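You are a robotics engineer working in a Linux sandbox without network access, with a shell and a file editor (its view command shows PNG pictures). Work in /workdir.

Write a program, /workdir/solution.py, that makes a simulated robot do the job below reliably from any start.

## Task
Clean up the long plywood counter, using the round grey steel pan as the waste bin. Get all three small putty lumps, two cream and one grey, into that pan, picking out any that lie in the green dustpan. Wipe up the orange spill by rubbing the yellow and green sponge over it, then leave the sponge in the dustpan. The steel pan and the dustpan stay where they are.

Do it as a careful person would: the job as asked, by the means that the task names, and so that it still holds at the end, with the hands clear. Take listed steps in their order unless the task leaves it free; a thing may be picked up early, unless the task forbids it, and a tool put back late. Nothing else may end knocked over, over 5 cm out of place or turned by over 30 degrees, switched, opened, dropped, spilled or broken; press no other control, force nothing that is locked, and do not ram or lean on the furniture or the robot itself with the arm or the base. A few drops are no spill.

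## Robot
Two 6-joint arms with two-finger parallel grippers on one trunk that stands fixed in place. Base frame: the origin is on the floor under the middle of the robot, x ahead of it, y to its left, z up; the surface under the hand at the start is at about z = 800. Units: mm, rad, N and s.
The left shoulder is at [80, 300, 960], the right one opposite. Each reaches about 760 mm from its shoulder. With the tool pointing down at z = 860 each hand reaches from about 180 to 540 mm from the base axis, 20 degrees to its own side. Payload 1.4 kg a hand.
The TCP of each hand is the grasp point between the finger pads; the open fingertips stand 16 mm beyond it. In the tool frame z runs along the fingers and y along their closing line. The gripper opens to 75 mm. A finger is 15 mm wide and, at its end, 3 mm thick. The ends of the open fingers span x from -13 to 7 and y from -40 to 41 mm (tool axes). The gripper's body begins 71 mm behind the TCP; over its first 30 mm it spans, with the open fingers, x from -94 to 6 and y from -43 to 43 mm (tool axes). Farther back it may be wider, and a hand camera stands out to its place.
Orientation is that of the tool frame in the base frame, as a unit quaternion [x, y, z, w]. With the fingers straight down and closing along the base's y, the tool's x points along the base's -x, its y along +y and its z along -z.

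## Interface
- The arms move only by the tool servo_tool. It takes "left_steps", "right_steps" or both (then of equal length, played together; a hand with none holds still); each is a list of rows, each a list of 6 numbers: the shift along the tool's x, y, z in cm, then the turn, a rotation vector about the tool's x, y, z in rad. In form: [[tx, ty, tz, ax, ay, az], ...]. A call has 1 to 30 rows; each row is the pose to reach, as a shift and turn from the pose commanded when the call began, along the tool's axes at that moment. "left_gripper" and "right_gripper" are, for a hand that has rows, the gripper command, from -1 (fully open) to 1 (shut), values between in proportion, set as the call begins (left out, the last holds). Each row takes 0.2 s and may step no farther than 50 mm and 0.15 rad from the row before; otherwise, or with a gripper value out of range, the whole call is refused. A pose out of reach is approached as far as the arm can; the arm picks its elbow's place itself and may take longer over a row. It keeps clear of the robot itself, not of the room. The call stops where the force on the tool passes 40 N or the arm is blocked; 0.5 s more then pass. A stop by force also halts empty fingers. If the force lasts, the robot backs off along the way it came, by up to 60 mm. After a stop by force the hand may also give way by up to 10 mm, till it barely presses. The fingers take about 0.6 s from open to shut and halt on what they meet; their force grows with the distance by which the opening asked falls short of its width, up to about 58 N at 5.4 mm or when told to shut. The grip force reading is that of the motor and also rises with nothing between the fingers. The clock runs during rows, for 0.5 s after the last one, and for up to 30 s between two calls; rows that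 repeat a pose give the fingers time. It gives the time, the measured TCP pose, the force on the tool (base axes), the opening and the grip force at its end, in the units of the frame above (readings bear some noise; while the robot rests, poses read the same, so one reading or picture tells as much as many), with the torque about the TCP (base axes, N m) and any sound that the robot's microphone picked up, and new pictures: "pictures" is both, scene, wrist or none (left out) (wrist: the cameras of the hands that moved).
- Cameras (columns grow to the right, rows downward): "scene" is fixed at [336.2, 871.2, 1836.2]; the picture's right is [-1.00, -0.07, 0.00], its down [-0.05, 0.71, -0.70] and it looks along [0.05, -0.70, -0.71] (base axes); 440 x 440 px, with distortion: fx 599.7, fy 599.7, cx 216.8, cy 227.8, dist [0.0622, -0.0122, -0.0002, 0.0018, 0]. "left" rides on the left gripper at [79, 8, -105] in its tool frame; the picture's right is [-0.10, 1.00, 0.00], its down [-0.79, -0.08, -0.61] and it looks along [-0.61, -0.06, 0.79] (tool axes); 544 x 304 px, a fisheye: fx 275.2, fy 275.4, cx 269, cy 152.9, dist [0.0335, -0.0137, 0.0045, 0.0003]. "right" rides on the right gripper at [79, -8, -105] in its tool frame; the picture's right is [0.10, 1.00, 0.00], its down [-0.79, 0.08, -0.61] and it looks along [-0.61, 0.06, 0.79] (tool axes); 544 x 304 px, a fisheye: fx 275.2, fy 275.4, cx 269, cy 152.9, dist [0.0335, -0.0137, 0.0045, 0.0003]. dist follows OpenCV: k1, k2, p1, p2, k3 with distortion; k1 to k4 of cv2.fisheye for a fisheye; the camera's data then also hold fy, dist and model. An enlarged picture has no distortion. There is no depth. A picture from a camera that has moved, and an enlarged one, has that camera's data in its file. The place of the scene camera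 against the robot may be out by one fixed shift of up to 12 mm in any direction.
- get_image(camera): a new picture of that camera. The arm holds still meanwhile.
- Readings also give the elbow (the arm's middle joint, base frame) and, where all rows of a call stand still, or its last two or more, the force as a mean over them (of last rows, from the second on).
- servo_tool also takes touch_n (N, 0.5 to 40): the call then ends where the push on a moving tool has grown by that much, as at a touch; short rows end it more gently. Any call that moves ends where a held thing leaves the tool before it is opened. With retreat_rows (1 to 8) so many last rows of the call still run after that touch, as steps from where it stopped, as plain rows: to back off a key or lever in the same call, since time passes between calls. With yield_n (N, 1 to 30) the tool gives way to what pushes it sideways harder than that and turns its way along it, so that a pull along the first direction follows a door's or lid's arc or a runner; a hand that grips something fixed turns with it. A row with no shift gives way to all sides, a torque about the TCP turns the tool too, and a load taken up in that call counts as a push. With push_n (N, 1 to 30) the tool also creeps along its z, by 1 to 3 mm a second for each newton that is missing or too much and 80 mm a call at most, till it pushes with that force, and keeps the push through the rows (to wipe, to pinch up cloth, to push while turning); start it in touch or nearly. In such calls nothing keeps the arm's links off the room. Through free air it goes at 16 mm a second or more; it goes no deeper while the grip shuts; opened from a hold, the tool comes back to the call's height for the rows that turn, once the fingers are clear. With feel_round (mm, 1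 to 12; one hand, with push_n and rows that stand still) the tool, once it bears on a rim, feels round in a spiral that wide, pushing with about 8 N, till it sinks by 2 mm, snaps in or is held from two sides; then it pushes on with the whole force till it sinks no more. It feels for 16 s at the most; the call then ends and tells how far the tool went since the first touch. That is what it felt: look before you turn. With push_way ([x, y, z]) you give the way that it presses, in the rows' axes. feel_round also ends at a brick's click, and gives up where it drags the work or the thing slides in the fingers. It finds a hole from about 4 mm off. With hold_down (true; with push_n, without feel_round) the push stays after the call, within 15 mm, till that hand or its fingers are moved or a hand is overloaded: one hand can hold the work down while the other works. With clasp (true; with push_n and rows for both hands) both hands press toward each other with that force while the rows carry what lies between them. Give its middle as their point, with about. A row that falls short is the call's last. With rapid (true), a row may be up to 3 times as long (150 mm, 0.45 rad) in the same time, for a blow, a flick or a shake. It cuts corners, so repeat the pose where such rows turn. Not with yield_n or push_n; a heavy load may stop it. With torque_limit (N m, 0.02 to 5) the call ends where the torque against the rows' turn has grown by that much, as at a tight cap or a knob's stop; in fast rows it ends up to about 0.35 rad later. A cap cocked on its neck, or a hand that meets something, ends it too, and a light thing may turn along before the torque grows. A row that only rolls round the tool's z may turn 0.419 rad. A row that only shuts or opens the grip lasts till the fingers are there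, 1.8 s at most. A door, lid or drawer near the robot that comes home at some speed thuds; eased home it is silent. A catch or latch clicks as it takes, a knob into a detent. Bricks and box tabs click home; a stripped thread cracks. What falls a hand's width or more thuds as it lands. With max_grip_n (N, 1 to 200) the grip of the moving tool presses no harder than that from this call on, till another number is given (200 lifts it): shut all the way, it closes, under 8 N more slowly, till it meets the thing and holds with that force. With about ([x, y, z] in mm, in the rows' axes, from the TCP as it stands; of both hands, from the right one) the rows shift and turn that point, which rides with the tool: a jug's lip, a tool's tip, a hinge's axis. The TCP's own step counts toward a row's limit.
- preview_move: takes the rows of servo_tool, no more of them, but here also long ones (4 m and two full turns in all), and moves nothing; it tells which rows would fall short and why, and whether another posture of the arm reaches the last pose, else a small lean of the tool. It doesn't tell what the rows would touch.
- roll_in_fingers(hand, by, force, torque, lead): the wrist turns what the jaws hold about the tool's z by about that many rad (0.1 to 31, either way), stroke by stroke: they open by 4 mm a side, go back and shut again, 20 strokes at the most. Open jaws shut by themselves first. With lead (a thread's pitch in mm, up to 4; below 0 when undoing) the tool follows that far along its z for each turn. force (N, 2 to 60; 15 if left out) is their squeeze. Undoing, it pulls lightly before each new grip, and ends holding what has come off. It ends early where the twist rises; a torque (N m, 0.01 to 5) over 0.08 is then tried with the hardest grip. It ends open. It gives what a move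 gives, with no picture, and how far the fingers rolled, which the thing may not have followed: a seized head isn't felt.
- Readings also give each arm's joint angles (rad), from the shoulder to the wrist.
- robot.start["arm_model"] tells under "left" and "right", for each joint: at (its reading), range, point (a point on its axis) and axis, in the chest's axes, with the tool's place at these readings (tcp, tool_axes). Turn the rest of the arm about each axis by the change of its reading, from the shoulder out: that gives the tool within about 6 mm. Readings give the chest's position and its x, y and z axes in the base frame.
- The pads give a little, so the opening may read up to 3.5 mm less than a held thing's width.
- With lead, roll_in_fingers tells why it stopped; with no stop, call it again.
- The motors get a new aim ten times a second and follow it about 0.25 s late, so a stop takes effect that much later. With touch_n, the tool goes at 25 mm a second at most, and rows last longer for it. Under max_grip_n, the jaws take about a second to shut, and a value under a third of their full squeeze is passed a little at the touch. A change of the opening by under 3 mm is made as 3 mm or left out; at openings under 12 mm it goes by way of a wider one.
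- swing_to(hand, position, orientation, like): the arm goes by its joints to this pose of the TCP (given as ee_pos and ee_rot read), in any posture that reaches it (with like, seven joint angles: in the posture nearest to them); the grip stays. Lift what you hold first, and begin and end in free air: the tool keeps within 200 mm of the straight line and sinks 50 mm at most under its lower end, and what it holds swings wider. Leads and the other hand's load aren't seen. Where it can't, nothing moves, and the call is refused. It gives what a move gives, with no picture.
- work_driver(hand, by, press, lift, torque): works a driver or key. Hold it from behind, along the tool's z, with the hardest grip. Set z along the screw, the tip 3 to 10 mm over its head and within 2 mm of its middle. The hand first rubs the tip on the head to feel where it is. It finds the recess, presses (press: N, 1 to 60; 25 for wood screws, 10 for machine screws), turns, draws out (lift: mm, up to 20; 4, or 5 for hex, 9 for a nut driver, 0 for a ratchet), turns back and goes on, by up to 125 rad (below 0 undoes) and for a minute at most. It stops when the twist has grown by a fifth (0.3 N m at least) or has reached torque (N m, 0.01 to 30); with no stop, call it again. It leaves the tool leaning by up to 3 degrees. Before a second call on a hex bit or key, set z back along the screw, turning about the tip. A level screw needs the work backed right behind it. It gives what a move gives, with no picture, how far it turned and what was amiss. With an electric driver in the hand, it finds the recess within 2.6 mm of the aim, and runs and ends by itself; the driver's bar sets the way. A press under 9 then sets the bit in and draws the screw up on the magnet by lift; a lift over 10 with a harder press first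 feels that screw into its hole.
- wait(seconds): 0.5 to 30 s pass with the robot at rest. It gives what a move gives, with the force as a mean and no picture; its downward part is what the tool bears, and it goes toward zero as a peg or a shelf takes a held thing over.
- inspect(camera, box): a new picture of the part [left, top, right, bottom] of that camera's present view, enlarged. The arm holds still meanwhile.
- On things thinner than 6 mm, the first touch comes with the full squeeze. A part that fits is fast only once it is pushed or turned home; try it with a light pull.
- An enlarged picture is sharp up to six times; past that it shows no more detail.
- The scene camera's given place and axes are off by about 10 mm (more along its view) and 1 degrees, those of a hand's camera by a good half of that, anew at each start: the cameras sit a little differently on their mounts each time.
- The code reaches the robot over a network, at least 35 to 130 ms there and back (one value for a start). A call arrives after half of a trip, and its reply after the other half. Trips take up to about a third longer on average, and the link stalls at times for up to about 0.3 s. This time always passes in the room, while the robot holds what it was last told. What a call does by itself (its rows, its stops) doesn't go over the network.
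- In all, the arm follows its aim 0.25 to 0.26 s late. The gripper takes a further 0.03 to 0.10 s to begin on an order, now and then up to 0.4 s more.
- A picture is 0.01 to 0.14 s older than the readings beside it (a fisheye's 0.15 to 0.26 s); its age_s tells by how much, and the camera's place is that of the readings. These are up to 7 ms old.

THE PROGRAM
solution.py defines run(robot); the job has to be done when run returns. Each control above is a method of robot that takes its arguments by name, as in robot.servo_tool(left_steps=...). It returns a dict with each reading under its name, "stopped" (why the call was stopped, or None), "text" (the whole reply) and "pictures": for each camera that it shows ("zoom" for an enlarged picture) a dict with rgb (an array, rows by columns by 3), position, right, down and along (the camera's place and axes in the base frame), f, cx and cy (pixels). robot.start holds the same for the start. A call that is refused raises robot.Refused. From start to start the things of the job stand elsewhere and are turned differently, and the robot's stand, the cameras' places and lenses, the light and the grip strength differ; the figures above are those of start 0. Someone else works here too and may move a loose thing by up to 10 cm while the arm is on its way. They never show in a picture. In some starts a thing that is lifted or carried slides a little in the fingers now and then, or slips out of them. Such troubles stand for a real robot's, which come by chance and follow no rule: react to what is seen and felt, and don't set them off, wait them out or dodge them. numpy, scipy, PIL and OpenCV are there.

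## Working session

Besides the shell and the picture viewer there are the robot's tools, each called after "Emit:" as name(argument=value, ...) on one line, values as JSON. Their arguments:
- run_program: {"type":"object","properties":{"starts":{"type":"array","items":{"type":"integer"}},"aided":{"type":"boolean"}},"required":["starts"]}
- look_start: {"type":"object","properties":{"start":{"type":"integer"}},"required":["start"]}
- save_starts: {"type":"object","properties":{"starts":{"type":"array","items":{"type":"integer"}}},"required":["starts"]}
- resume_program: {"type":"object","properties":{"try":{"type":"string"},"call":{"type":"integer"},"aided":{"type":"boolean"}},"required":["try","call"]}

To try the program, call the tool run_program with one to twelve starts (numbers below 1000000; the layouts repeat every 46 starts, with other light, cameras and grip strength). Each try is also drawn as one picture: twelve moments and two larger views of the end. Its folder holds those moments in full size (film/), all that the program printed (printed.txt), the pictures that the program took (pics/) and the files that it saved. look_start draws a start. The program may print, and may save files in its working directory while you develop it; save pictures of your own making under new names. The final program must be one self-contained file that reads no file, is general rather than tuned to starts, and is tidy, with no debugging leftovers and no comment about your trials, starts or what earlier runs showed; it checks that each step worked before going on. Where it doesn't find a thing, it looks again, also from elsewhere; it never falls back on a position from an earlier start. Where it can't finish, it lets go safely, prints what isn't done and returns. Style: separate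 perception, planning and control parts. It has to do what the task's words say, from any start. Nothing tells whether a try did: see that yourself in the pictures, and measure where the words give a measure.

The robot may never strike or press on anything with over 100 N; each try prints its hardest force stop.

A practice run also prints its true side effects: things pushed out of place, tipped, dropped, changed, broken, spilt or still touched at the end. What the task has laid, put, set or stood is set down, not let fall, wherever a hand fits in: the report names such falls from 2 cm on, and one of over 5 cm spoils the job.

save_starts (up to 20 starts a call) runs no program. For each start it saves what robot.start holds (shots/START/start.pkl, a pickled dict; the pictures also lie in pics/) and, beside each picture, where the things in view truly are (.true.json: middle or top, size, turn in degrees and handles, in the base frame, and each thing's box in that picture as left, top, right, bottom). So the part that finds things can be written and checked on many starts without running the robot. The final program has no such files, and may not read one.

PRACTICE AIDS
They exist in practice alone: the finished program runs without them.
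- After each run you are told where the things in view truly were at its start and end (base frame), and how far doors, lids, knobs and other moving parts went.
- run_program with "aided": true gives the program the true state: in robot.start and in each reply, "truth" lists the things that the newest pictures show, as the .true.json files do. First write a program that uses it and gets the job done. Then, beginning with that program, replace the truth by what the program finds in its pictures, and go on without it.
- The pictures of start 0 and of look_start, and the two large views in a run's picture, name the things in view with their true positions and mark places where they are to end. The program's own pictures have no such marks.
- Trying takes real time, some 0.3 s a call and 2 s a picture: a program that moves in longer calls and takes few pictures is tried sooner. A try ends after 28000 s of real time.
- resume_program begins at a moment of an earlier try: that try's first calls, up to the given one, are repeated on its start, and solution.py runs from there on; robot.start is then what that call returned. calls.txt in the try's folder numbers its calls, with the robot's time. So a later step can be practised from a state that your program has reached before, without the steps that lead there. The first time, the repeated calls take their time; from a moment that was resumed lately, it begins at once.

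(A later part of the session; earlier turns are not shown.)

```bash
cd /workdir && cat src/b_vision.py
```

```text
# =====================================================================================
# Perception: hand cameras, and where they truly are over the counter
# =====================================================================================

CELL = 2.0
GRID_X, GRID_Y = np.arange(200.0, 860.0, CELL), np.arange(-640.0, 640.0, CELL)
GRID = np.stack(np.meshgrid(GRID_X, GRID_Y, [TABLE_Z], indexing="ij"), -1)[:, :, 0].astype(np.float32)
SURELY_COUNTER = GRID[..., 0] > 360
FINGERTIPS = np.array([[7.0, -39.0, 16.0], [7.0, 39.0, 16.0]])


def blur(image, sigma):
    return cv2.GaussianBlur(np.asarray(image, np.float32), (0, 0), sigma)


def masked_blur(image, weight, sigma):
    return blur(image * weight, sigma) / (blur(weight, sigma) + 1e-6)


def disc(radius):
    return cv2.getStructuringElement(cv2.MORPH_ELLIPSE, (2 * radius + 1, 2 * radius + 1))


def grow(mask, radius):
    return cv2.dilate(mask.astype(np.uint8), disc(radius)) > 0


def shrink(mask, radius):
    return cv2.erode(mask.astype(np.uint8), disc(radius), borderValue=0) > 0


def log_colour(rgb, sigma):
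    """Per pixel: log brightness, warmth (red over blue) and greenness."""
    r, g, b = np.moveaxis(np.log(blur(rgb, sigma) + 4), -1, 0)
    return np.stack([(r + g + b) / 3, r - b, g - (r + b) / 2], -1)


def camera_pose(picture):
    u, _, v = np.linalg.svd(np.column_stack([picture["right"], picture["down"], picture["along"]]))
    return Pose(picture["position"], u @ v)


class Lens:
    """A hand camera's fisheye lens."""

    def __init__(self, picture):
        self.focal = np.array([picture["f"], picture["fy"]], np.float32)
        self.centre = np.array([picture["cx"], picture["cy"]], np.float32)
        self.series = [float(k) for k in picture["dist"]]
        self.shape = picture["rgb"].shape[:2]
        self.rays = self._rays(np.stack(np.meshgrid(*map(np.arange, self.shape[::-1])), -1))

    def _stretch(self, angle):
        square, k = angle * angle, self.series
        return 1 + square * (k[0] + square * (k[1] + square * (k[2] + square * k[3])))

    def project(self, points):
        radius = np.hypot(points[..., 0], points[..., 1]) + 1e-6
        angle = np.minimum(np.arctan2(radius, points[..., 2]), 1.5)
        return points[..., :2] * (angle * self._stretch(angle) / radius)[..., None] * self.focal + self.centre

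    def _rays(self, pixels):
        xy = (pixels - self.centre) / self.focal
        radius = angle = np.hypot(xy[..., 0], xy[..., 1]) + 1e-9
        for _ in range(6):
            angle = radius / self._stretch(angle)
        return np.concatenate([xy * (np.sin(angle) / radius)[..., None], np.cos(angle)[..., None]], -1)

    def silhouette(self, solids):
        """Mask of the pixels covered by convex solids, each given as points in camera axes."""
        mask = np.zeros(self.shape, np.uint8)
        for points in solids:
            cv2.fillConvexPoly(mask, cv2.convexHull(np.round(self.project(points)).astype(np.int32)), 1)
        return mask > 0


def calibrate_mount(lens, given, pictures):
    """The camera's true pose on the hand, from where the open fingertips show in its pictures."""
    colours = [log_colour(picture["rgb"], 0.7) for picture in pictures]
    tips = []
    for tip in FINGERTIPS:
        u, v = lens.project(given.inverse().apply(tip * [0, 1.1, -2.2])).astype(int)
        alike = [np.linalg.norm((c - np.median(c[v - 4:v + 5, u - 4:u + 5], (0, 1)))[..., 1:], axis=-1) < 0.15
                 for c in colours]
        finger = cv2.morphologyEx(np.all(alike, 0).astype(np.uint8), cv2.MORPH_OPEN, np.ones((2, 2), np.uint8))
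        tip_u, tip_v = lens.project(given.inverse().apply(tip)).astype(int)
        top, left = tip_v - 40, tip_u - 50
        count, labels, stats, _ = cv2.connectedComponentsWithStats(finger[top:tip_v + 80, left:tip_u + 50])
        if count < 2:
            return None
        rows, columns = np.nonzero(labels == 1 + stats[1:, cv2.CC_STAT_AREA].argmax())
        tips.append([left + columns[rows <= rows.min() + 2].mean(), top + rows.min() - 0.5])

    def misfit(error):
        seen = lens.project(given.offset_by(error).inverse().apply(FINGERTIPS))
        return np.r_[(seen - tips).ravel(), error[:3] / 7, error[3:] / 0.01]

    fit = least_squares(misfit, np.zeros(6))
    return given.offset_by(fit.x) if np.linalg.norm(fit.fun) < 5 else None


class View:
    """A hand camera's picture.  `error` takes the hand's read pose to its true pose."""

    def __init__(self, side, rgb, lens, mount, read, error, gap, load=()):
        self.side, self.rgb, self.lens, self.mount, self.read = side, rgb, lens, mount, read
        self.error = np.array(error, float)
        solids = finger_solids(round(gap)) + [HAND_FRAME] + list(load)
        self.open = ~grow(lens.silhouette([mount.inverse().apply(solid) for solid in solids]), 4)
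        self.open[[0, -1]] = self.open[:, [0, -1]] = False
        colour = log_colour(rgb, 1.0)
        ahead = self.ground()[..., 0]
        likely = self.open & (ahead > 300) & (ahead < 800) & (colour[..., 1] > 0.08) & (abs(colour[..., 2]) < 0.09)
        wood = np.median(colour[likely if likely.sum() > 500 else self.open], 0)
        self.light, self.warm, self.green = np.moveaxis(colour - wood, -1, 0)
        self.wood = self.open & (abs(self.warm) < 0.14) & (abs(self.green) < 0.05)
        self.grain = log_colour(rgb, 0.5)[..., 0]

    @property
    def hand(self):
        return self.read.offset_by(self.error)

    @property
    def camera(self):
        return self.hand @ self.mount

    def project(self, points):
        camera = self.camera
        return self.lens.project((points - camera.p.astype(points.dtype)) @ camera.R.astype(points.dtype))

    def ground(self):
        """For each pixel, where its ray meets the plane of the counter."""
        camera = self.camera
        rays = self.lens.rays @ camera.R.T
        return camera.p + rays * ((TABLE_Z - camera.p[2]) / np.minimum(rays[..., 2], -0.05))[..., None]

    def sample(self, points, *images):
        """The images' values where a 2-D array of points shows; zero outside the picture."""
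        pixels = self.project(points).astype(np.float32)
        return [cv2.remap(np.asarray(image, np.float32), pixels, None, cv2.INTER_LINEAR) for image in images]

    def footprint(self, points):
        """The length that one pixel spans on the counter at these points."""
        offset = points - self.camera.p.astype(points.dtype)
        return (offset * offset).sum(-1) / abs(offset[..., 2]) / self.lens.focal[0]

    def texture(self, sigma):
        """The wood's grain laid out on the counter's grid, and a weight for each cell."""
        grain, wood = self.sample(GRID, self.grain, shrink(self.wood, 2))
        size = self.footprint(GRID)
        valid = ((wood > 0.99) & (size < 4.5)).astype(np.float32)
        detail = masked_blur(grain, valid, 1.0) - masked_blur(grain, valid, 6.0)
        detail = 0.05 * np.tanh(detail / 0.05) * valid
        weight = valid * np.minimum(1, (1.5 / size) ** 2) * np.clip(2 * blur(valid, 2.5) - 1, 0, 1)
        return (blur(detail, sigma) if sigma else detail), weight

    def texture_jacobian(self, pattern, cells):
        """How the laid-out texture at these cells changes with `error`."""
        gx, gy = (g[cells] for g in np.gradient(pattern, CELL))
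        ray = GRID[cells] - self.camera.p
        slide = np.column_stack([gx, gy, -(gx * ray[:, 0] + gy * ray[:, 1]) / ray[:, 2]])
        return np.hstack([slide, np.cross(GRID[cells] - self.hand.p, slide)])


def likeness(a, b, weight):
    return (weight * a * b).sum() / np.sqrt((weight * a * a).sum() * (weight * b * b).sum() + 1e-12)


def local_likeness(a, b, weight, sigma=8):
    aa, ab, bb = (blur(weight * x, sigma) for x in (a * a, a * b, b * b))
    return ab / np.sqrt(aa * bb + 1e-12)


class Counter:
    """A map of the counter's grain, against which the hands' true poses are measured."""

    GRAIN_NOISE = 0.06

    def __init__(self, views):
        groups = [[view for view in views if view.side == side] for side in SIDES]
        for group in groups:
            self._adjust(group, (5, 5, 4, 3, 3, 2, 2, 1))
        self._adjust(views, (4, 3, 2, 1, 1, 0, 0))
        layers = [view.texture(0) for view in views]
        total = sum(weight for _, weight in layers)
        summed = sum(detail * weight for detail, weight in layers)
        agreed = sum(weight * local_likeness(detail, (summed - detail * weight) / (total - weight + 0.05), weight)
                     for detail, weight in layers)
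        self.pattern, agreement = summed / (total + 0.05), agreed / (total + 0.05)
        wood, seen = np.sum([view.sample(GRID, view.wood, view.open) for view in views], axis=(0, 3))
        self.edge = min(GRID_X[np.argmax(ndimage.minimum_filter1d(wood / (seen + 1), 9, origin=-4) > 0.55)], 380.0)
        self.known = np.clip(2 * total, 0, 1) * (agreement > 0.3) * self.holds(GRID, 6)

    def holds(self, points, margin=0.0):
        x, y = points[..., 0], points[..., 1]
        return (x > self.edge + margin) & (x < GRID_X[-1] - margin) & (abs(y) < GRID_Y[-1] - margin)

    def locate(self, view):
        """Correct the view's error so that its grain matches the map; if it will not, keep the error as it was."""
        guess = view.error.copy()
        prior = np.diag([1 / 5.0 ** 2] * 3 + [1 / 0.02 ** 2] * 3)
        for sigma in (5, 4, 3, 2, 2, 1, 1, 0, 0):
            detail, weight = view.texture(sigma)
            pattern = blur(self.pattern, sigma) if sigma else self.pattern
            weight = weight * self.known
            cells = weight > 0.02
            miss = (detail - pattern)[cells]
            jacobian = view.texture_jacobian(pattern, cells)
            weighted = jacobian.T * (weight[cells] / (1 + (miss * (1 + sigma / 2) / 0.02) ** 2) / self.GRAIN_NOISE ** 2)
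            view.error += np.linalg.solve(weighted @ jacobian + prior, weighted @ miss - prior @ (view.error - guess))
        view.match = likeness(detail, pattern, weight) if cells.sum() > 2000 else 0.0
        if view.match < 0.5:
            view.error = guess

    @staticmethod
    def _prior(views):
        """Information matrix: the fingertips are read well near home, the turn is much the same all over."""
        count = len(views)
        covariance = np.zeros((count, 6, count, 6))
        for (i, a), (j, b) in product(enumerate(views), repeat=2):
            if a.side == b.side:
                home = np.array([397.0, 300.0 * SIDES[a.side], 886.0])
                shared = 1.5 ** 2 + 0.025 ** 2 * (a.read.p - home) @ (b.read.p - home)
                covariance[i, :, j, :] = np.diag([shared] * 3 + [0.05 ** 2] * 3)
                if i == j:
                    covariance[i, :, j, :] += np.diag([1.5 ** 2] * 3 + [0.01 ** 2] * 3)
        return np.linalg.inv(covariance.reshape(6 * count, -1))

    def _adjust(self, views, sigmas):
        """Correct all the views' errors together, so that the grain they show coincides."""
        prior = self._prior(views)
        sparse = np.zeros(SURELY_COUNTER.shape, bool)
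        sparse[::2, ::2] = SURELY_COUNTER[::2, ::2]
        for sigma in sigmas:
            details, weights = map(np.array, zip(*[view.texture(sigma) for view in views]))
            mean = (details * weights).sum(0) / (weights.sum(0) + 1e-6)
            scale = 0.02 / (1 + sigma / 2)
            weights = weights / (1 + ((details - mean) / scale) ** 2)
            cells = sparse & ((weights > 0.02).sum(0) > 1)
            total = weights.sum(0)[cells]
            mean = (details * weights).sum(0) / (weights.sum(0) + 1e-6)
            hessian, gradient, coupling = np.zeros_like(prior), [], []
            for i, view in enumerate(views):
                jacobian = view.texture_jacobian(mean, cells)
                weighted = jacobian * weights[i][cells, None]
                hessian[6 * i:6 * i + 6, 6 * i:6 * i + 6] = weighted.T @ jacobian
                gradient.append(weighted.T @ (details[i] - mean)[cells])
                coupling.append(weighted / np.sqrt(total)[:, None])
            coupling = np.hstack(coupling)
            trust = 1 / (self.GRAIN_NOISE / 2) ** 2
            errors = np.concatenate([view.error for view in views])
            step = np.linalg.solve(trust * (hessian - coupling.T @ coupling) + prior,
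                                   trust * np.concatenate(gradient) - prior @ errors)
            for view, change in zip(views, step.reshape(-1, 6)):
                view.error += change
```

```bash
cd /workdir && cat src/c_scene.py
```

```text
# =====================================================================================
# Perception: the things on the counter
# =====================================================================================

MAP, MAP_CELL = GRID[::2, ::2], 2 * CELL
LOOKS = {"dustpan": ["green or black"], "pan": ["steel"], "sponge": ["yellow", "green or yellow"],
         "cream lump": ["cream"], "grey lump": ["grey", "dull"]}
TRACE = 0.25
NOTHING = np.zeros((0, 3))


def cell_of(point):
    return tuple(np.clip(np.round((point - MAP[0, 0])[:2] / MAP_CELL).astype(int), 0, np.subtract(MAP.shape[:2], 1)))


def apart(a, b):
    return np.linalg.norm((a.pose.p - b.pose.p)[:2])


def distance_to(points, enough):
    """For each cell of the map, how far the nearest of the points is from it, seen from above."""
    return cKDTree(points[:, :2]).query(MAP[..., :2], distance_upper_bound=enough)[0]


def ramp(values, zero, one):
    return np.clip((values - zero) / (one - zero), 0, 1)


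def tint(view, name):
    """Per pixel, how much it has the named look: about 1 where it does and 0 on bare wood."""
    light, warm, green = view.light, view.warm, view.green
    leafy, plain = ramp(green, 0.08, 0.2), ramp(abs(green), 0.16, 0.08)
    black = ramp(light, -0.4, -0.7) * ramp(warm, 0, -0.08)
    recipes = {
        "green or black": lambda: np.maximum(leafy * ramp(warm, 0.15, 0), black),
        "green or yellow": lambda: leafy,
        "yellow": lambda: ramp(green, 0.08, 0.16) * ramp(warm, 0, 0.2),
        "steel": lambda: plain * np.clip(-warm / 0.2, -0.5, 1.3) * ramp(light, -1.2, -0.8),
        "cream": lambda: plain * np.clip(-warm / 0.18, 0, 1.1) * ramp(light, -0.35, 0.25),
        "grey": lambda: shrink(plain > 0.5, 2) * np.clip(-warm / 0.12, -0.5, 1.2) * ramp(light, 0.25, -0.1),
        "dull": lambda: shrink(plain > 0.5, 2) * np.clip((0.3 * (masked_blur(light, view.wood, 20) - light) - warm) / 0.14, -0.7, 1.6),
        "orange": lambda: plain * ramp(light, -0.6, -0.3) * np.clip(warm / 0.4, -0.3, 1.2),
        "black": lambda: black,
        "not wood": lambda: np.max([ramp(warm, -0.13, -0.2), ramp(green, -0.025, -0.055), leafy, black], 0),
    }
    return recipes[name]().astype(np.float32)


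def outline(view, pose, solids):
    to_camera = view.camera.inverse() @ pose
    return view.lens.silhouette([to_camera.apply(solid) for solid in solids])


def faces(view, thing):
    """The masks of the thing's body and, if it has one, of its top."""
    whole = outline(view, thing.pose, thing.solids)
    if not thing.cap:
        return [whole]
    cap = outline(view, thing.pose, thing.cap)
    return [whole & ~cap, cap]


def covered(view, things, margin):
    """Mask of the pixels that the things cover, with a margin in mm."""
    mask = np.zeros(view.lens.shape, bool)
    for thing in things:
        mask |= grow(outline(view, thing.pose, thing.solids), int(margin / view.footprint(thing.middle)) + 1)
    return mask


def laid_out(views, images, usable, z):
    """The images' mean over the views on the map's cells at this height, and its weight."""
    points = MAP + (UP * (z - TABLE_Z)).astype(np.float32)
    summed, total = np.zeros((2,) + MAP.shape[:2], np.float32)
    for view, image, mask in zip(views, images, usable):
        values, seen = view.sample(points, image, mask)
        weight = (seen > 0.99) * np.minimum(1, (1.5 / view.footprint(points)) ** 2)
        summed, total = summed + values * weight, total + weight
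    return summed / (total + 1e-6), total


class Finder:
    """Finds things of one kind in some views, by fitting their outlines to their tint."""

    def __init__(self, kind, views, counter, others):
        self.views = views
        self.usable = [view.open & counter.holds(view.ground(), 2) & ~covered(view, others, 7) for view in views]
        self.tints = [np.dstack([tint(view, name) for name in LOOKS[kind]]) for view in views]

    def search(self, thing, where, count, resize=False):
        """The likeliest places of the thing among the map's cells `where`, as (contrast, thing), best first."""
        centre = Pose(np.median(thing.solids[0], 0) * [1, 1, 0], np.eye(3))
        turns = np.radians({"pan": [0], "dustpan": (0, 180)}.get(thing.kind, (0, 90)))
        fits = [self.fit(thing.at(seed @ centre @ lying(0, 0, angle, 0) @ centre.inverse()), resize)
                for seed in self._seeds(thing, where)[:count] for angle in turns]
        found = []
        for contrast, fit in sorted([(self.contrast(fit), fit) for fit in fits], key=lambda entry: -entry[0]):
            if where[cell_of(fit.pose.p)] and all(apart(fit, other) > 0.8 * other.size[0] for _, other in found):
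                found.append((contrast, fit))
        return found

    def _seeds(self, thing, where):
        """The poses at which the thing's footprint stands out on the map, best first."""
        mean, weight = laid_out(self.views, [image.mean(-1) for image in self.tints], self.usable, TABLE_Z + 0.6 * thing.size[2])
        weight = np.minimum(weight, 0.5)
        half = int(np.linalg.norm(thing.shell[:, :2], axis=1).max() / MAP_CELL) + 6
        yaws = np.radians({"pan": [0], "dustpan": range(0, 360, 10)}.get(thing.kind, range(0, 180, 30)))

        def average(mask):
            kernel = mask.astype(np.float32) / mask.sum()
            summed, total = (cv2.filter2D(image, -1, kernel, borderType=cv2.BORDER_CONSTANT) for image in (mean * weight, weight))
            return summed / (total + 0.03)

        responses = []
        for yaw in yaws:
            inside = np.zeros((2 * half + 1,) * 2, np.uint8)
            for solid in thing.solids:
                cells = (solid @ turn(UP * yaw).T)[:, 1::-1] / MAP_CELL + half
                cv2.fillConvexPoly(inside, cv2.convexHull(np.round(cells).astype(np.int32)), 1)
            responses.append(average(inside) - average(grow(inside, 4) & ~grow(inside, 1)))
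        response, best = np.where(where, np.max(responses, 0), -1), np.argmax(responses, 0)
        peaks = np.argwhere((response == ndimage.maximum_filter(response, half)) & (response > 0.03))
        return [lying(*MAP[cell][:2], yaws[best[cell]], thing.pose.p[2]) for cell in sorted(map(tuple, peaks), key=lambda cell: -response[cell])]

    def _sights(self, thing):
        """For each view that shows the thing: its index, a weight, the tints on each of its faces and those round it."""
        for i, (view, image, usable) in enumerate(zip(self.views, self.tints, self.usable)):
            size, masks = view.footprint(thing.middle), faces(view, thing)
            whole = np.any(masks, 0)
            around = grow(whole, int(np.clip(12 / size, 4, 14))) & ~grow(whole, 1) & usable
            area = (whole & usable).sum()
            if min(area, around.sum()) > 20:
                weight = min(1, 1.5 / size) ** 2 * min(1, 1.5 * area * size ** 2 / thing.size[:2].prod())
                yield i, weight, [image[mask & usable] for mask in masks], image[around]

    def contrast(self, thing):
        """How well the thing stands out all round where it is put: about 1 at best, 0 where it is not or does not show."""
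        summed, total = 0.0, 0.1
        for _, weight, parts, around in self._sights(thing):
            on = max(part.mean() for part in parts if len(part) > 10)
            summed, total = summed + weight * (on - np.percentile(around.mean(1), 65)), total + weight
        return summed / total

    def fit(self, thing, resize=False):
        """The thing shifted, turned and perhaps resized so that its outline parts the tints best."""
        for step in (8.0, 4.0, 2.0):
            layers = []
            for i, weight, parts, around in self._sights(thing):
                view, off = self.views[i], around.mean(0)
                scale = self.usable[i] * np.float32(weight * view.footprint(thing.middle) ** 2 / thing.size[:2].prod())
                lifts = [np.maximum(part.mean(0) - off, 0.1) if len(part) else 0 * off for part in parts]
                layers.append((view, [(self.tints[i] - off - lift / 2) @ lift * scale for lift in lifts]))

            def varied(x, y, yaw, growth, start=thing):
                model = lump_model(start.kind, np.clip(start.size[0] + growth, 40, 80)) if resize else start
                return model.at(lying(*(start.pose.p[:2] + [x, y]), start.yaw + yaw, start.pose.p[2]))

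            def misfit(change, layers=layers):
                trial = varied(*change)
                return 5e-5 * np.hypot(*change[:2]) - sum(gain[mask].sum() for view, gains in layers
                                                          for gain, mask in zip(gains, faces(view, trial)))

            swing = 0 if thing.kind == "pan" else min(0.4, 2 * step / thing.size[0])
            thing = varied(*descend(misfit, np.zeros(4), (step, step, swing, step * resize), 2)[1])
        return thing


def find_clutter(views, counter, known):
    """Points that fill whatever else is on the counter: the places where no view shows bare wood, and thin black things."""
    ground = MAP[::2, ::2]
    voxels = ground[:, :, None] + (np.arange(MAP_CELL, 150, 2 * MAP_CELL)[:, None] * UP).astype(np.float32)
    flat = voxels.reshape(len(voxels), -1, 3)
    usable = [view.open & ~covered(view, known, 14) for view in views]
    full, empty = np.zeros((2,) + voxels.shape[:3], np.float32)
    for view, mask in zip(views, usable):
        backdrop = ~counter.holds(view.ground()) & (view.light > -0.25) & (view.warm < 0)
        foreign, seen = (values.reshape(full.shape) for values in view.sample(flat, blur(tint(view, "not wood") * ~backdrop, 1.0), mask))
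        weight = (seen > 0.99) * np.minimum(1, 3.0 / view.footprint(ground))[..., None]
        full, empty = full + weight * (foreign > 0.4), empty + weight * (foreign <= 0.4)
    taken = (full > 1.5) & (empty < 0.3 * full)
    black, _ = laid_out(views, [tint(view, "black") for view in views], usable, TABLE_Z + MAP_CELL)
    taken[..., 0] |= grow(black > 0.4, 1)[::2, ::2]
    labels, _ = ndimage.label(taken & counter.holds(voxels, 6), np.ones((3, 3, 3)))
    parts = [voxels[box][labels[box] == i + 1] for i, box in enumerate(ndimage.find_objects(labels)) if box[2].start == 0]
    return np.vstack([NOTHING] + [part for part in parts if np.ptp(part[:, :2], axis=0).max() > 95])


def find_spill(views, counter, known, earlier):
    """The map's cells that are stained orange: the largest patch or, where a spill was seen earlier, any trace of that."""
    usable = [view.open & ~covered(view, known, 10) for view in views]
    mean, weight = laid_out(views, [tint(view, "orange") for view in views], usable, TABLE_Z)
    seen = (weight > 0.1) & counter.holds(MAP, 6)
    stain = masked_blur(mean, seen, 1.0)
    if len(earlier):
        distance = distance_to(earlier, 70)
        stained = seen & (distance < 20) & (stain > np.percentile(stain[seen & (distance < 70)], 40) + TRACE)
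    else:
        labels, _ = ndimage.label(seen & (stain > 0.5))
        stained = labels == 1 + np.bincount(labels.ravel(), minlength=2)[1:].argmax()
    return MAP[stained] if stained.sum() >= 5 else NOTHING


class Scene:
    """What is known of the things on the counter.  `lumps` are those not in the pan yet, `binned` those put there."""

    LUMPS = {"cream lump": (2, 58.0), "grey lump": (1, 36.0)}
    LIKELY = {"dustpan": 0.45, "pan": 0.45, "sponge": 0.2, "cream lump": 0.25, "grey lump": 0.12}
    SURE = 0.55

    def __init__(self, counter):
        self.counter = counter
        self.area = self.free = counter.holds(MAP, 10) & (MAP[..., 0] < 810) & (abs(MAP[..., 1]) < 500)
        self.pan = self.dustpan = self.sponge = None
        self.lumps, self.binned, self.missed = [], [], []
        self.spill = self.first_spill = self.clutter = NOTHING

    @property
    def things(self):
        return [thing for thing in [self.pan, self.dustpan, self.sponge] + self.lumps + self.binned if thing]

    def lumps_out(self, kind):
        return self.LUMPS[kind][0] - sum(lump.kind == kind for lump in self.binned)

    def unseen(self):
        """The names of the things of the job whose place is not known."""
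        known = {"pan": self.pan, "dustpan": self.dustpan, "sponge": self.sponge, "spill": len(self.first_spill)}
        known.update({kind: sum(lump.kind == kind for lump in self.lumps) >= self.lumps_out(kind) for kind in self.LUMPS})
        return [name for name, thing in known.items() if not thing]

    def misses_at(self, thing):
        return sum(apart(thing, other) < 20 for other in self.missed)

    def take(self, thing):
        self.lumps = [lump for lump in self.lumps if lump is not thing]
        if thing is self.sponge:
            self.sponge = None

    def update(self, views):
        """Find everything afresh."""
        self.dustpan = self._find(views, DUSTPAN, [])
        self.pan = self._find(views, PAN, [self.dustpan])
        self.sponge = self._find(views, SPONGE, [])
        known = [thing for thing in (self.dustpan, self.pan, self.sponge) if thing]
        self.spill = find_spill(views, self.counter, known, self.first_spill)
        if len(self.first_spill) == 0:
            self.first_spill = self.spill
        self.clutter = find_clutter(views, self.counter, known)
        walls = np.vstack([self.clutter] + [thing.points for thing in known])
        self.free = self.area & (distance_to(walls[walls[:, 2] < TABLE_Z + 60], 20) > 12)
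        self.lumps = []
        if self.pan:
            self.free &= ~in_pan(self.pan, MAP)
            for kind in self.LUMPS:
                self._find_lumps(views, kind)

    def find_again(self, thing, view):
        """The thing as this view shows it, where it was or else nearby; None if it does not show."""
        finder = self._finder([view], thing, [self.pan, self.sponge] + self.lumps)
        seen, likely = finder.fit(thing), self.LIKELY[thing.kind]
        if finder.contrast(seen) < likely:
            near = (self.free if thing.kind in self.LUMPS else self.area) & (distance_to(thing.pose.p[None], 130) < 130)
            seen = next((found for contrast, found in finder.search(thing, near, 2) if contrast > max(likely, 0.4)), None)
        return seen and self._on_floor(seen)

    def _finder(self, views, thing, others):
        return Finder(thing.kind, views, self.counter, [other for other in others if other and other is not thing])

    def _on_floor(self, thing):
        inside = thing.kind not in ("pan", "dustpan") and self.dustpan and in_dustpan(self.dustpan, thing.pose.p)
        return thing.at(lying(*thing.pose.p[:2], thing.yaw, DUSTPAN_FLOOR if inside else TABLE_Z))

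    def _find(self, views, model, others):
        found = self._finder(views, model, others).search(model, self.area, 3)
        return next((self._on_floor(thing) for contrast, thing in found if contrast > self.LIKELY[model.kind]), None)

    def _find_lumps(self, views, kind):
        """As many lumps as are still out, and any other that shows plainly; places where a try missed rank lower."""
        count, length = self.LUMPS[kind]
        model = lump_model(kind, length)
        found = self._finder(views, model, [self.pan, self.sponge] + self.lumps).search(model, self.free, 8, count > 1)
        ranked = sorted([(contrast * 0.7 ** self.misses_at(lump), lump) for contrast, lump in found], key=lambda entry: -entry[0])
        for rank, (contrast, lump) in enumerate(ranked[:count]):
            if contrast > (self.LIKELY[kind] if rank < self.lumps_out(kind) else self.SURE):
                self.lumps.append(self._on_floor(lump))
```

```bash
cd /workdir && cat src/d_plan.py src/e_control.py
```

```text
# =====================================================================================
# Planning: grasps, places to let go, wiping strokes and the ways between them
# =====================================================================================

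EASY_ROOM = np.array([0.3, 0.3, 0.68, 0.25, 0.3, 0.3])
HOVER = 50.0
TIP_HEIGHT = {"sponge": 11.0, "cream lump": 1.5, "grey lump": 0.5}


def degrees(first, last, step):
    return np.radians(np.arange(first, last + step / 2, step))


def cheapest(options, further_cost):
    """The (cost, choice) that is least once its further cost is added; that is only worked out where it can matter."""
    best = (np.inf, None)
    for cost, choice in sorted(options, key=lambda option: option[0]):
        if cost >= best[0]:
            break
        total = cost + further_cost(choice)
        if total < best[0]:
            best = (total, choice)
    return best


class Obstacles:
    def __init__(self, clouds):
        self.tree = cKDTree(np.vstack([np.zeros((1, 3))] + list(clouds)))

    def clearance(self, points, enough=40.0):
        return min(enough, self.tree.query(points, distance_upper_bound=enough)[0].min())


@dataclass
class Grasp:
    pose: Pose
    opening: float
    held: Thing


@dataclass
class Release:
    pose: Pose
    opening: float
    way_out: np.ndarray

    def raised(self, share):
        return self.pose.shifted(self.way_out * share)


class Planner:
    """Plans for one hand among the things as they now lie; `moving` is the thing that the hand deals with."""

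    def __init__(self, side, error, scene, moving=None):
        self.side, self.error, self.scene = side, error, scene
        others = [thing for thing in scene.things if thing is not moving]
        self.fixed = Obstacles([scene.clutter] + [thing.points for thing in others if "lump" not in thing.kind])
        self.lumps = Obstacles([thing.points for thing in others if "lump" in thing.kind])

    def strain(self, *poses):
        """Nothing where the arm moves calmly, more toward its limits, infinite beyond them."""
        worst = 0.0
        for pose in poses:
            joints = joints_for(self.side, pose.offset_by(-self.error))
            room = np.minimum(joints - JOINT_LOW, JOINT_HIGH - joints) / EASY_ROOM
            if room.min() < 0.36:
                return np.inf
            worst = max(worst, 8 * (np.maximum(0, 1 - room) ** 2).sum())
        return worst

    def crowding(self, poses, near):
        """The cost of coming close to things; `near` are the fingers and what they hold, in tool axes."""
        close, bulk = (np.vstack([pose.apply(points) for pose in poses]) for points in (near, HAND_BULK))
        bulk_room = min(self.fixed.clearance(bulk), self.lumps.clearance(bulk), 1.5 * (bulk[:, 2].min() - TABLE_Z))
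        close_room = self.fixed.clearance(close)
        if bulk_room < 7 or close_room < 4:
            return np.inf
        return (14 * max(0, 1 - bulk_room / 26) ** 2 + 16 * max(0, 1 - close_room / 18) ** 2
                + 6 * (1 - self.lumps.clearance(close, 12.0) / 12) ** 2)

    def azimuth(self, point):
        return np.arctan2(*(point - arm_base(self.side))[1::-1])

    # ---- taking hold

    def _grasp(self, thing, twist, pitch, lean):
        """The cost and the grasp with the closing line so far twisted from the thing's short axis."""
        R = attitude(thing.yaw + twist, pitch, lean)
        width = np.hypot(*(thing.size[:2] * [np.sin(twist), np.cos(twist)]))
        tips = box_corners((-6, 7), (-width / 2 - 3, width / 2 + 3), [16]) @ R.T
        position = thing.middle - R @ [0, 0, 8]
        position[2] = thing.pose.p[2] + TIP_HEIGHT[thing.kind] - tips[:, 2].min()
        pose = Pose(position, R)
        upper_tip = tips[:, 2].reshape(2, 2).min(0).max() - tips[:, 2].min()
        cost = (6 * np.sin(2 * twist) ** 2 + 0.4 * (width / thing.size[1] - 1) * width / 10 + 1.5 * pitch ** 2
                + 4 * lean ** 2 + 10 * (upper_tip / thing.size[2]) ** 2)
        return cost, Grasp(pose, min(MAX_GAP, width + 26), thing.at(pose.inverse() @ thing.pose))

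    def _best_grasp(self, thing, angles):
        def further(grasp):
            poses = [grasp.pose.shifted(UP * rise) for rise in (0, HOVER / 2, HOVER)]
            cost = self.strain(poses[0], poses[-1])
            return cost if cost == np.inf else cost + self.crowding(poses, np.vstack(finger_solids(round(grasp.opening))))

        return cheapest([self._grasp(thing, *choice) for choice in angles], further)

    def lump_grasp(self, lump):
        twists = [t for t in degrees(0, 345, 15) if abs(np.sin(t)) < 0.6 or (abs(np.cos(t)) < 0.3 and lump.size[0] < 56)]
        return self._best_grasp(lump, product(twists, degrees(-30, 50, 10), degrees(-24, 24, 6)))

    def sponge_grasp(self, sponge, to_wipe):
        """A grasp that also serves to wipe, if that is still to do, and to lay the sponge in the dustpan."""
        def further(grasp):
            return self.dustpan_release(grasp.held)[0] + (self.strokes(grasp.held)[0] if to_wipe else 0)

        return cheapest([self._best_grasp(sponge, product((0, np.pi), [pitch], degrees(-8, 8, 8)))
                         for pitch in degrees(-20, 40, 5)], further)

    # ---- letting go

    def _release(self, held, rotation, spot, height, opening, wall):
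        """The hand so turned, with the held thing's middle over the spot and its lowest point at that height."""
        position = spot - rotation @ held.middle
        position[2] = height - (held.points @ rotation[2]).min()
        way_out = (UP - 0.55 * rotation[:, 2] * [1, 1, 0]) * (TABLE_Z + wall + 22 - height)
        return Release(Pose(position, rotation), opening, way_out)

    def _release_cost(self, held, release):
        poses = [release.raised(share) for share in (0, 0.35, 0.7, 1)]
        cost = self.strain(poses[0], poses[-1])
        if cost == np.inf:
            return cost
        return cost + self.crowding(poses, np.vstack(finger_solids(round(release.opening)) + [held.points]))

    def pan_release(self, held, width):
        """Choices are the tool's outward tilt, its slew and roll, the spot in the pan and the height over its floor."""
        pan = self.scene.pan
        frame = lying(*pan.pose.p[:2], self.azimuth(pan.pose.p))

        def release(tilt, slew, roll, x, y, fall):
            rotation = frame.R @ attitude(slew, tilt) @ turn(UP * roll)
            return self._release(held, rotation, frame.apply(np.array([x, y, 0])), PAN_FLOOR + fall, width + 14, pan.size[2])

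        def plain(tilt, slew, roll, x, y, fall):
            allowed = 0 <= fall <= 30 and np.hypot(x, y) < 40
            return 1.5 * tilt ** 2 + slew ** 2 + 0.1 * roll ** 2 + (fall / 12) ** 2 + (fall / 16) ** 4 if allowed else np.inf

        def further(choice):
            return self._release_cost(held, release(*choice))

        angles = product(degrees(0, 65, 5), degrees(-18, 18, 18), degrees(-70, 70, 35))
        seeds = [(*angle, x, y, fall) for angle in angles if self.strain(release(*angle, -20, 0, 0).pose) < 6
                 for (x, y, _), fall in product([np.zeros(3), *ring(24, 0, 6)], (4, 14, 24))]
        cost, seed = cheapest([(plain(*seed), seed) for seed in seeds], further)
        if seed is None:
            return cost, None
        cost, choice = descend(lambda choice: plain(*choice) + further(choice), seed, (0.05, 0.15, 0.3, 8, 8, 4), 2)
        return cost, release(*choice)

    def dustpan_release(self, held):
        """The sponge flat on the floor, or with its near end a little raised where the hand needs the room."""
        dustpan, options = self.scene.dustpan, []
        for yaw, tilt, ahead in product(degrees(0, 345, 15), degrees(0, 20, 5), (0, 15, 30)):
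            flat = turn(UP * yaw) @ held.pose.R.T
            rotation = flat @ turn([0, tilt * np.sign(flat[2, 0]), 0])
            release = self._release(held, rotation, dustpan.pose.apply(np.array([ahead, 0, 0])),
                                    DUSTPAN_FLOOR, MAX_GAP, dustpan.size[2])
            options.append((20 * tilt ** 2 + (ahead / 30) ** 2, release))
        return cheapest(options, lambda release: self._release_cost(held, release))

    # ---- wiping

    def strokes(self, held):
        """The cost and the hand's poses at the ends of lanes that take the whole sponge across the spill."""
        spill = self.scene.spill

        def lanes(yaw, overrun):
            frame = lying(*spill.mean(0)[:2], yaw)
            local = frame.inverse().apply(spill)
            low, high = local.min(0), local.max(0)
            middle, half = (low + high) / 2, (high - low) / 2
            aside = max(half[0] + overrun - held.size[0] / 2, 5)
            reach = max(half[1] + overrun - held.size[1] / 4, 30)
            return [[frame @ Pose(middle + [x, y, 0], np.eye(3)) @ held.pose.inverse() for y in (-reach, reach)]
                    for x in np.linspace(-aside, aside, 2 + int(aside / 20))]

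        def further(ends):
            poses = [pose for a, b in ends for pose in (a, a.shifted((b.p - a.p) / 2), b)]
            cost = self.strain(*poses, poses[1].shifted(UP * HOVER))
            return cost if cost == np.inf else cost + self.crowding(poses, np.vstack(finger_solids(40) + [held.points]))

        return cheapest([((20 - overrun) / 6, lanes(yaw, overrun))
                         for yaw, overrun in product(degrees(0, 350, 10), (20, 12, 5))], further)

    # ---- getting there

    def lookout(self, release):
        """A pose short of the place of release from which the hand's camera shows that place past what is held."""
        above = release.raised(1.2)
        ahead = (above.R[:, 2] - above.R[:, 0]) * [1, 1, 0]
        upright = np.cross(above.R[:, 2], -UP)
        choices = [Pose(above.p - ahead * back / np.linalg.norm(ahead), turn(upright * share) @ above.R)
                   for back, share in product((110, 80, 50), (0.5, 0.25, 0))]
        return next((pose for pose in choices if self.strain(pose) < 1 and self._room(pose.apply(HAND_BULK)) > 20), above)

    def route(self, start, goal, body):
        """Poses along the joints' straight way, the arm raised where the body (in tool axes) would come near something."""
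        first, last = (joints_for(self.side, pose.offset_by(-self.error)) for pose in (start, goal))
        way = np.linspace(first, last, 25)

        def raised(joints, lift):
            return pose_for(self.side, joints - [0, lift, 0, 0, 0, 0]).offset_by(self.error)

        lifts = np.array([next((lift for lift in np.arange(0, 0.4, 0.015)
                                if self._room(raised(joints, lift).apply(body)) >= 21), 0.4) for joints in way])
        along = np.linspace(0, abs(last - first).max(), len(way))
        lifts = (lifts - np.maximum(0, abs(along - along[:, None]) - 0.06)).max(1)
        return [raised(joints, lift) for joints, lift in zip(way, lifts)] + [goal]

    def _room(self, points):
        return min(self.fixed.clearance(points, 25.0), self.lumps.clearance(points, 25.0), points[:, 2].min() - TABLE_Z)


def effort(start, goal, step):
    """How many rows the way takes at `step` mm, or a fitting turn, a row."""
    way = start.error_to(goal)
    return max(np.linalg.norm(way[:3]) / step, np.linalg.norm(way[3:]) / (step * 0.003))


# =====================================================================================
# Control: one arm with its gripper and camera
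# =====================================================================================

LOOKING_GAP = 4.0


class Trouble(Exception):
    """A step did not work as planned."""


def timed(poses, step):
    """Rows along a chain of poses that start and end softly, at most about `step` mm apart."""
    along = np.r_[0, np.cumsum([effort(a, b, step) + 1e-9 for a, b in zip(poses, poses[1:])])]
    count = int(along[-1] * np.pi / 2) + 2
    rows = []
    for distance in along[-1] * (1 - np.cos(np.pi * np.arange(1, count + 1) / count)) / 2:
        i = min(np.searchsorted(along, distance), len(poses) - 1)
        share = (distance - along[i - 1]) / (along[i] - along[i - 1])
        rows.append(poses[i - 1].offset_by(poses[i - 1].error_to(poses[i]) * share))
    return rows


class Hand:
    """Poses are true ones; `read` is what the motors tell and `aim` is what they were last told."""

    def __init__(self, robot, side):
        self.robot, self.side, self.reading = robot, side, robot.start
        self.aim, self.error, self.held, self.adrift = self.read, np.zeros(6), None, False
        picture = robot.start["pictures"][side]
        self.lens = Lens(picture)
        self.mount = self.given_mount = self.read.inverse() @ camera_pose(picture)

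    @property
    def read(self):
        rotation = Rotation.from_quat(self.reading[f"{self.side}_ee_rot"])
        return Pose(self.reading[f"{self.side}_ee_pos"], rotation.as_matrix())

    @property
    def pose(self):
        return self.read.offset_by(self.error)

    @property
    def aimed_pose(self):
        return self.aim.offset_by(self.error)

    @property
    def gap(self):
        return self.reading[f"{self.side}_finger_gap"]

    def _play(self, aims, gap=None, **options):
        if gap is not None:
            options[f"{self.side}_gripper"] = float(1 - 2 * min(gap, MAX_GAP) / MAX_GAP)
        for first in range(0, len(aims), 30):
            rows = [within_reach(self.side, aim) for aim in aims[first:first + 30]]
            steps = [self.aim.inverse() @ row for row in rows]
            options[f"{self.side}_steps"] = [np.r_[step.p / 10, rotvec_of(step.R)].tolist() for step in steps]
            self.reading = self.robot.servo_tool(**options)
            self.aim = rows[-1]
            self._check_arrival()

    def _check_arrival(self):
        stopped = self.reading["stopped"]
        if stopped or "out of reach" in self.reading["text"]:
            self.adrift = True
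            if stopped or effort(self.read, self.aim, 30.0) > 1:
                self.aim = self.read
                raise Trouble(f"the {self.side} arm stopped: {stopped or 'out of reach'}")

    def retake_aim(self):
        """After a move fell short the motors' aim is unknown; a move by the joints, in free air, sets it anew."""
        if self.adrift:
            self.reading = self.robot.swing_to(hand=self.side, position=self.aim.p.tolist(),
                                               orientation=Rotation.from_matrix(self.aim.R).as_quat().tolist(),
                                               like=list(self.reading[f"{self.side}_joint angles"]))
            self.adrift = False

    def follow(self, poses, step=30.0, gap=None):
        self._play(timed([self.aim] + [pose.offset_by(-self.error) for pose in poses], step), gap)

    def nudge(self, way, step=12.0):
        self._play(timed([self.aim, self.aim.offset_by(way)], step))

    def settle(self, goal, tolerance=1.5, tries=4):
        """Work off what the soft joints leave between the hand and the goal."""
        for _ in range(tries):
            miss = self.pose.error_to(goal)
            if np.linalg.norm(miss[:3]) < tolerance:
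                break
            self.nudge(miss)

    def lower(self, goal, give):
        """Go down to the goal, the aim at most `give` mm under the hand; tells how far above the goal the hand ends."""
        for _ in range(12):
            miss = self.pose.error_to(goal)
            slack = give - (self.read.p[2] - self.aim.p[2])
            if slack < 1 or (miss[2] > -1.2 and np.hypot(*miss[:2]) < 3):
                break
            self.nudge(miss * min(1, max(slack, 4) / np.linalg.norm(miss[:3])), 8.0)
        return self.pose.p[2] - goal.p[2]

    def squeeze(self, force):
        self._play([self.aim], 0, max_grip_n=force)

    def open(self, gap):
        self.held = None
        self._play([self.aim] * 3, gap)

    def picture(self):
        self.reading = self.robot.wait(seconds=0.5)
        return self.robot.get_image(camera=self.side)["pictures"][self.side]

    def view(self, picture):
        read = camera_pose(picture) @ self.given_mount.inverse()
        load = [self.held.points] if self.held else []
        return View(self.side, picture["rgb"], self.lens, self.mount, read, self.error, self.gap, load)
```

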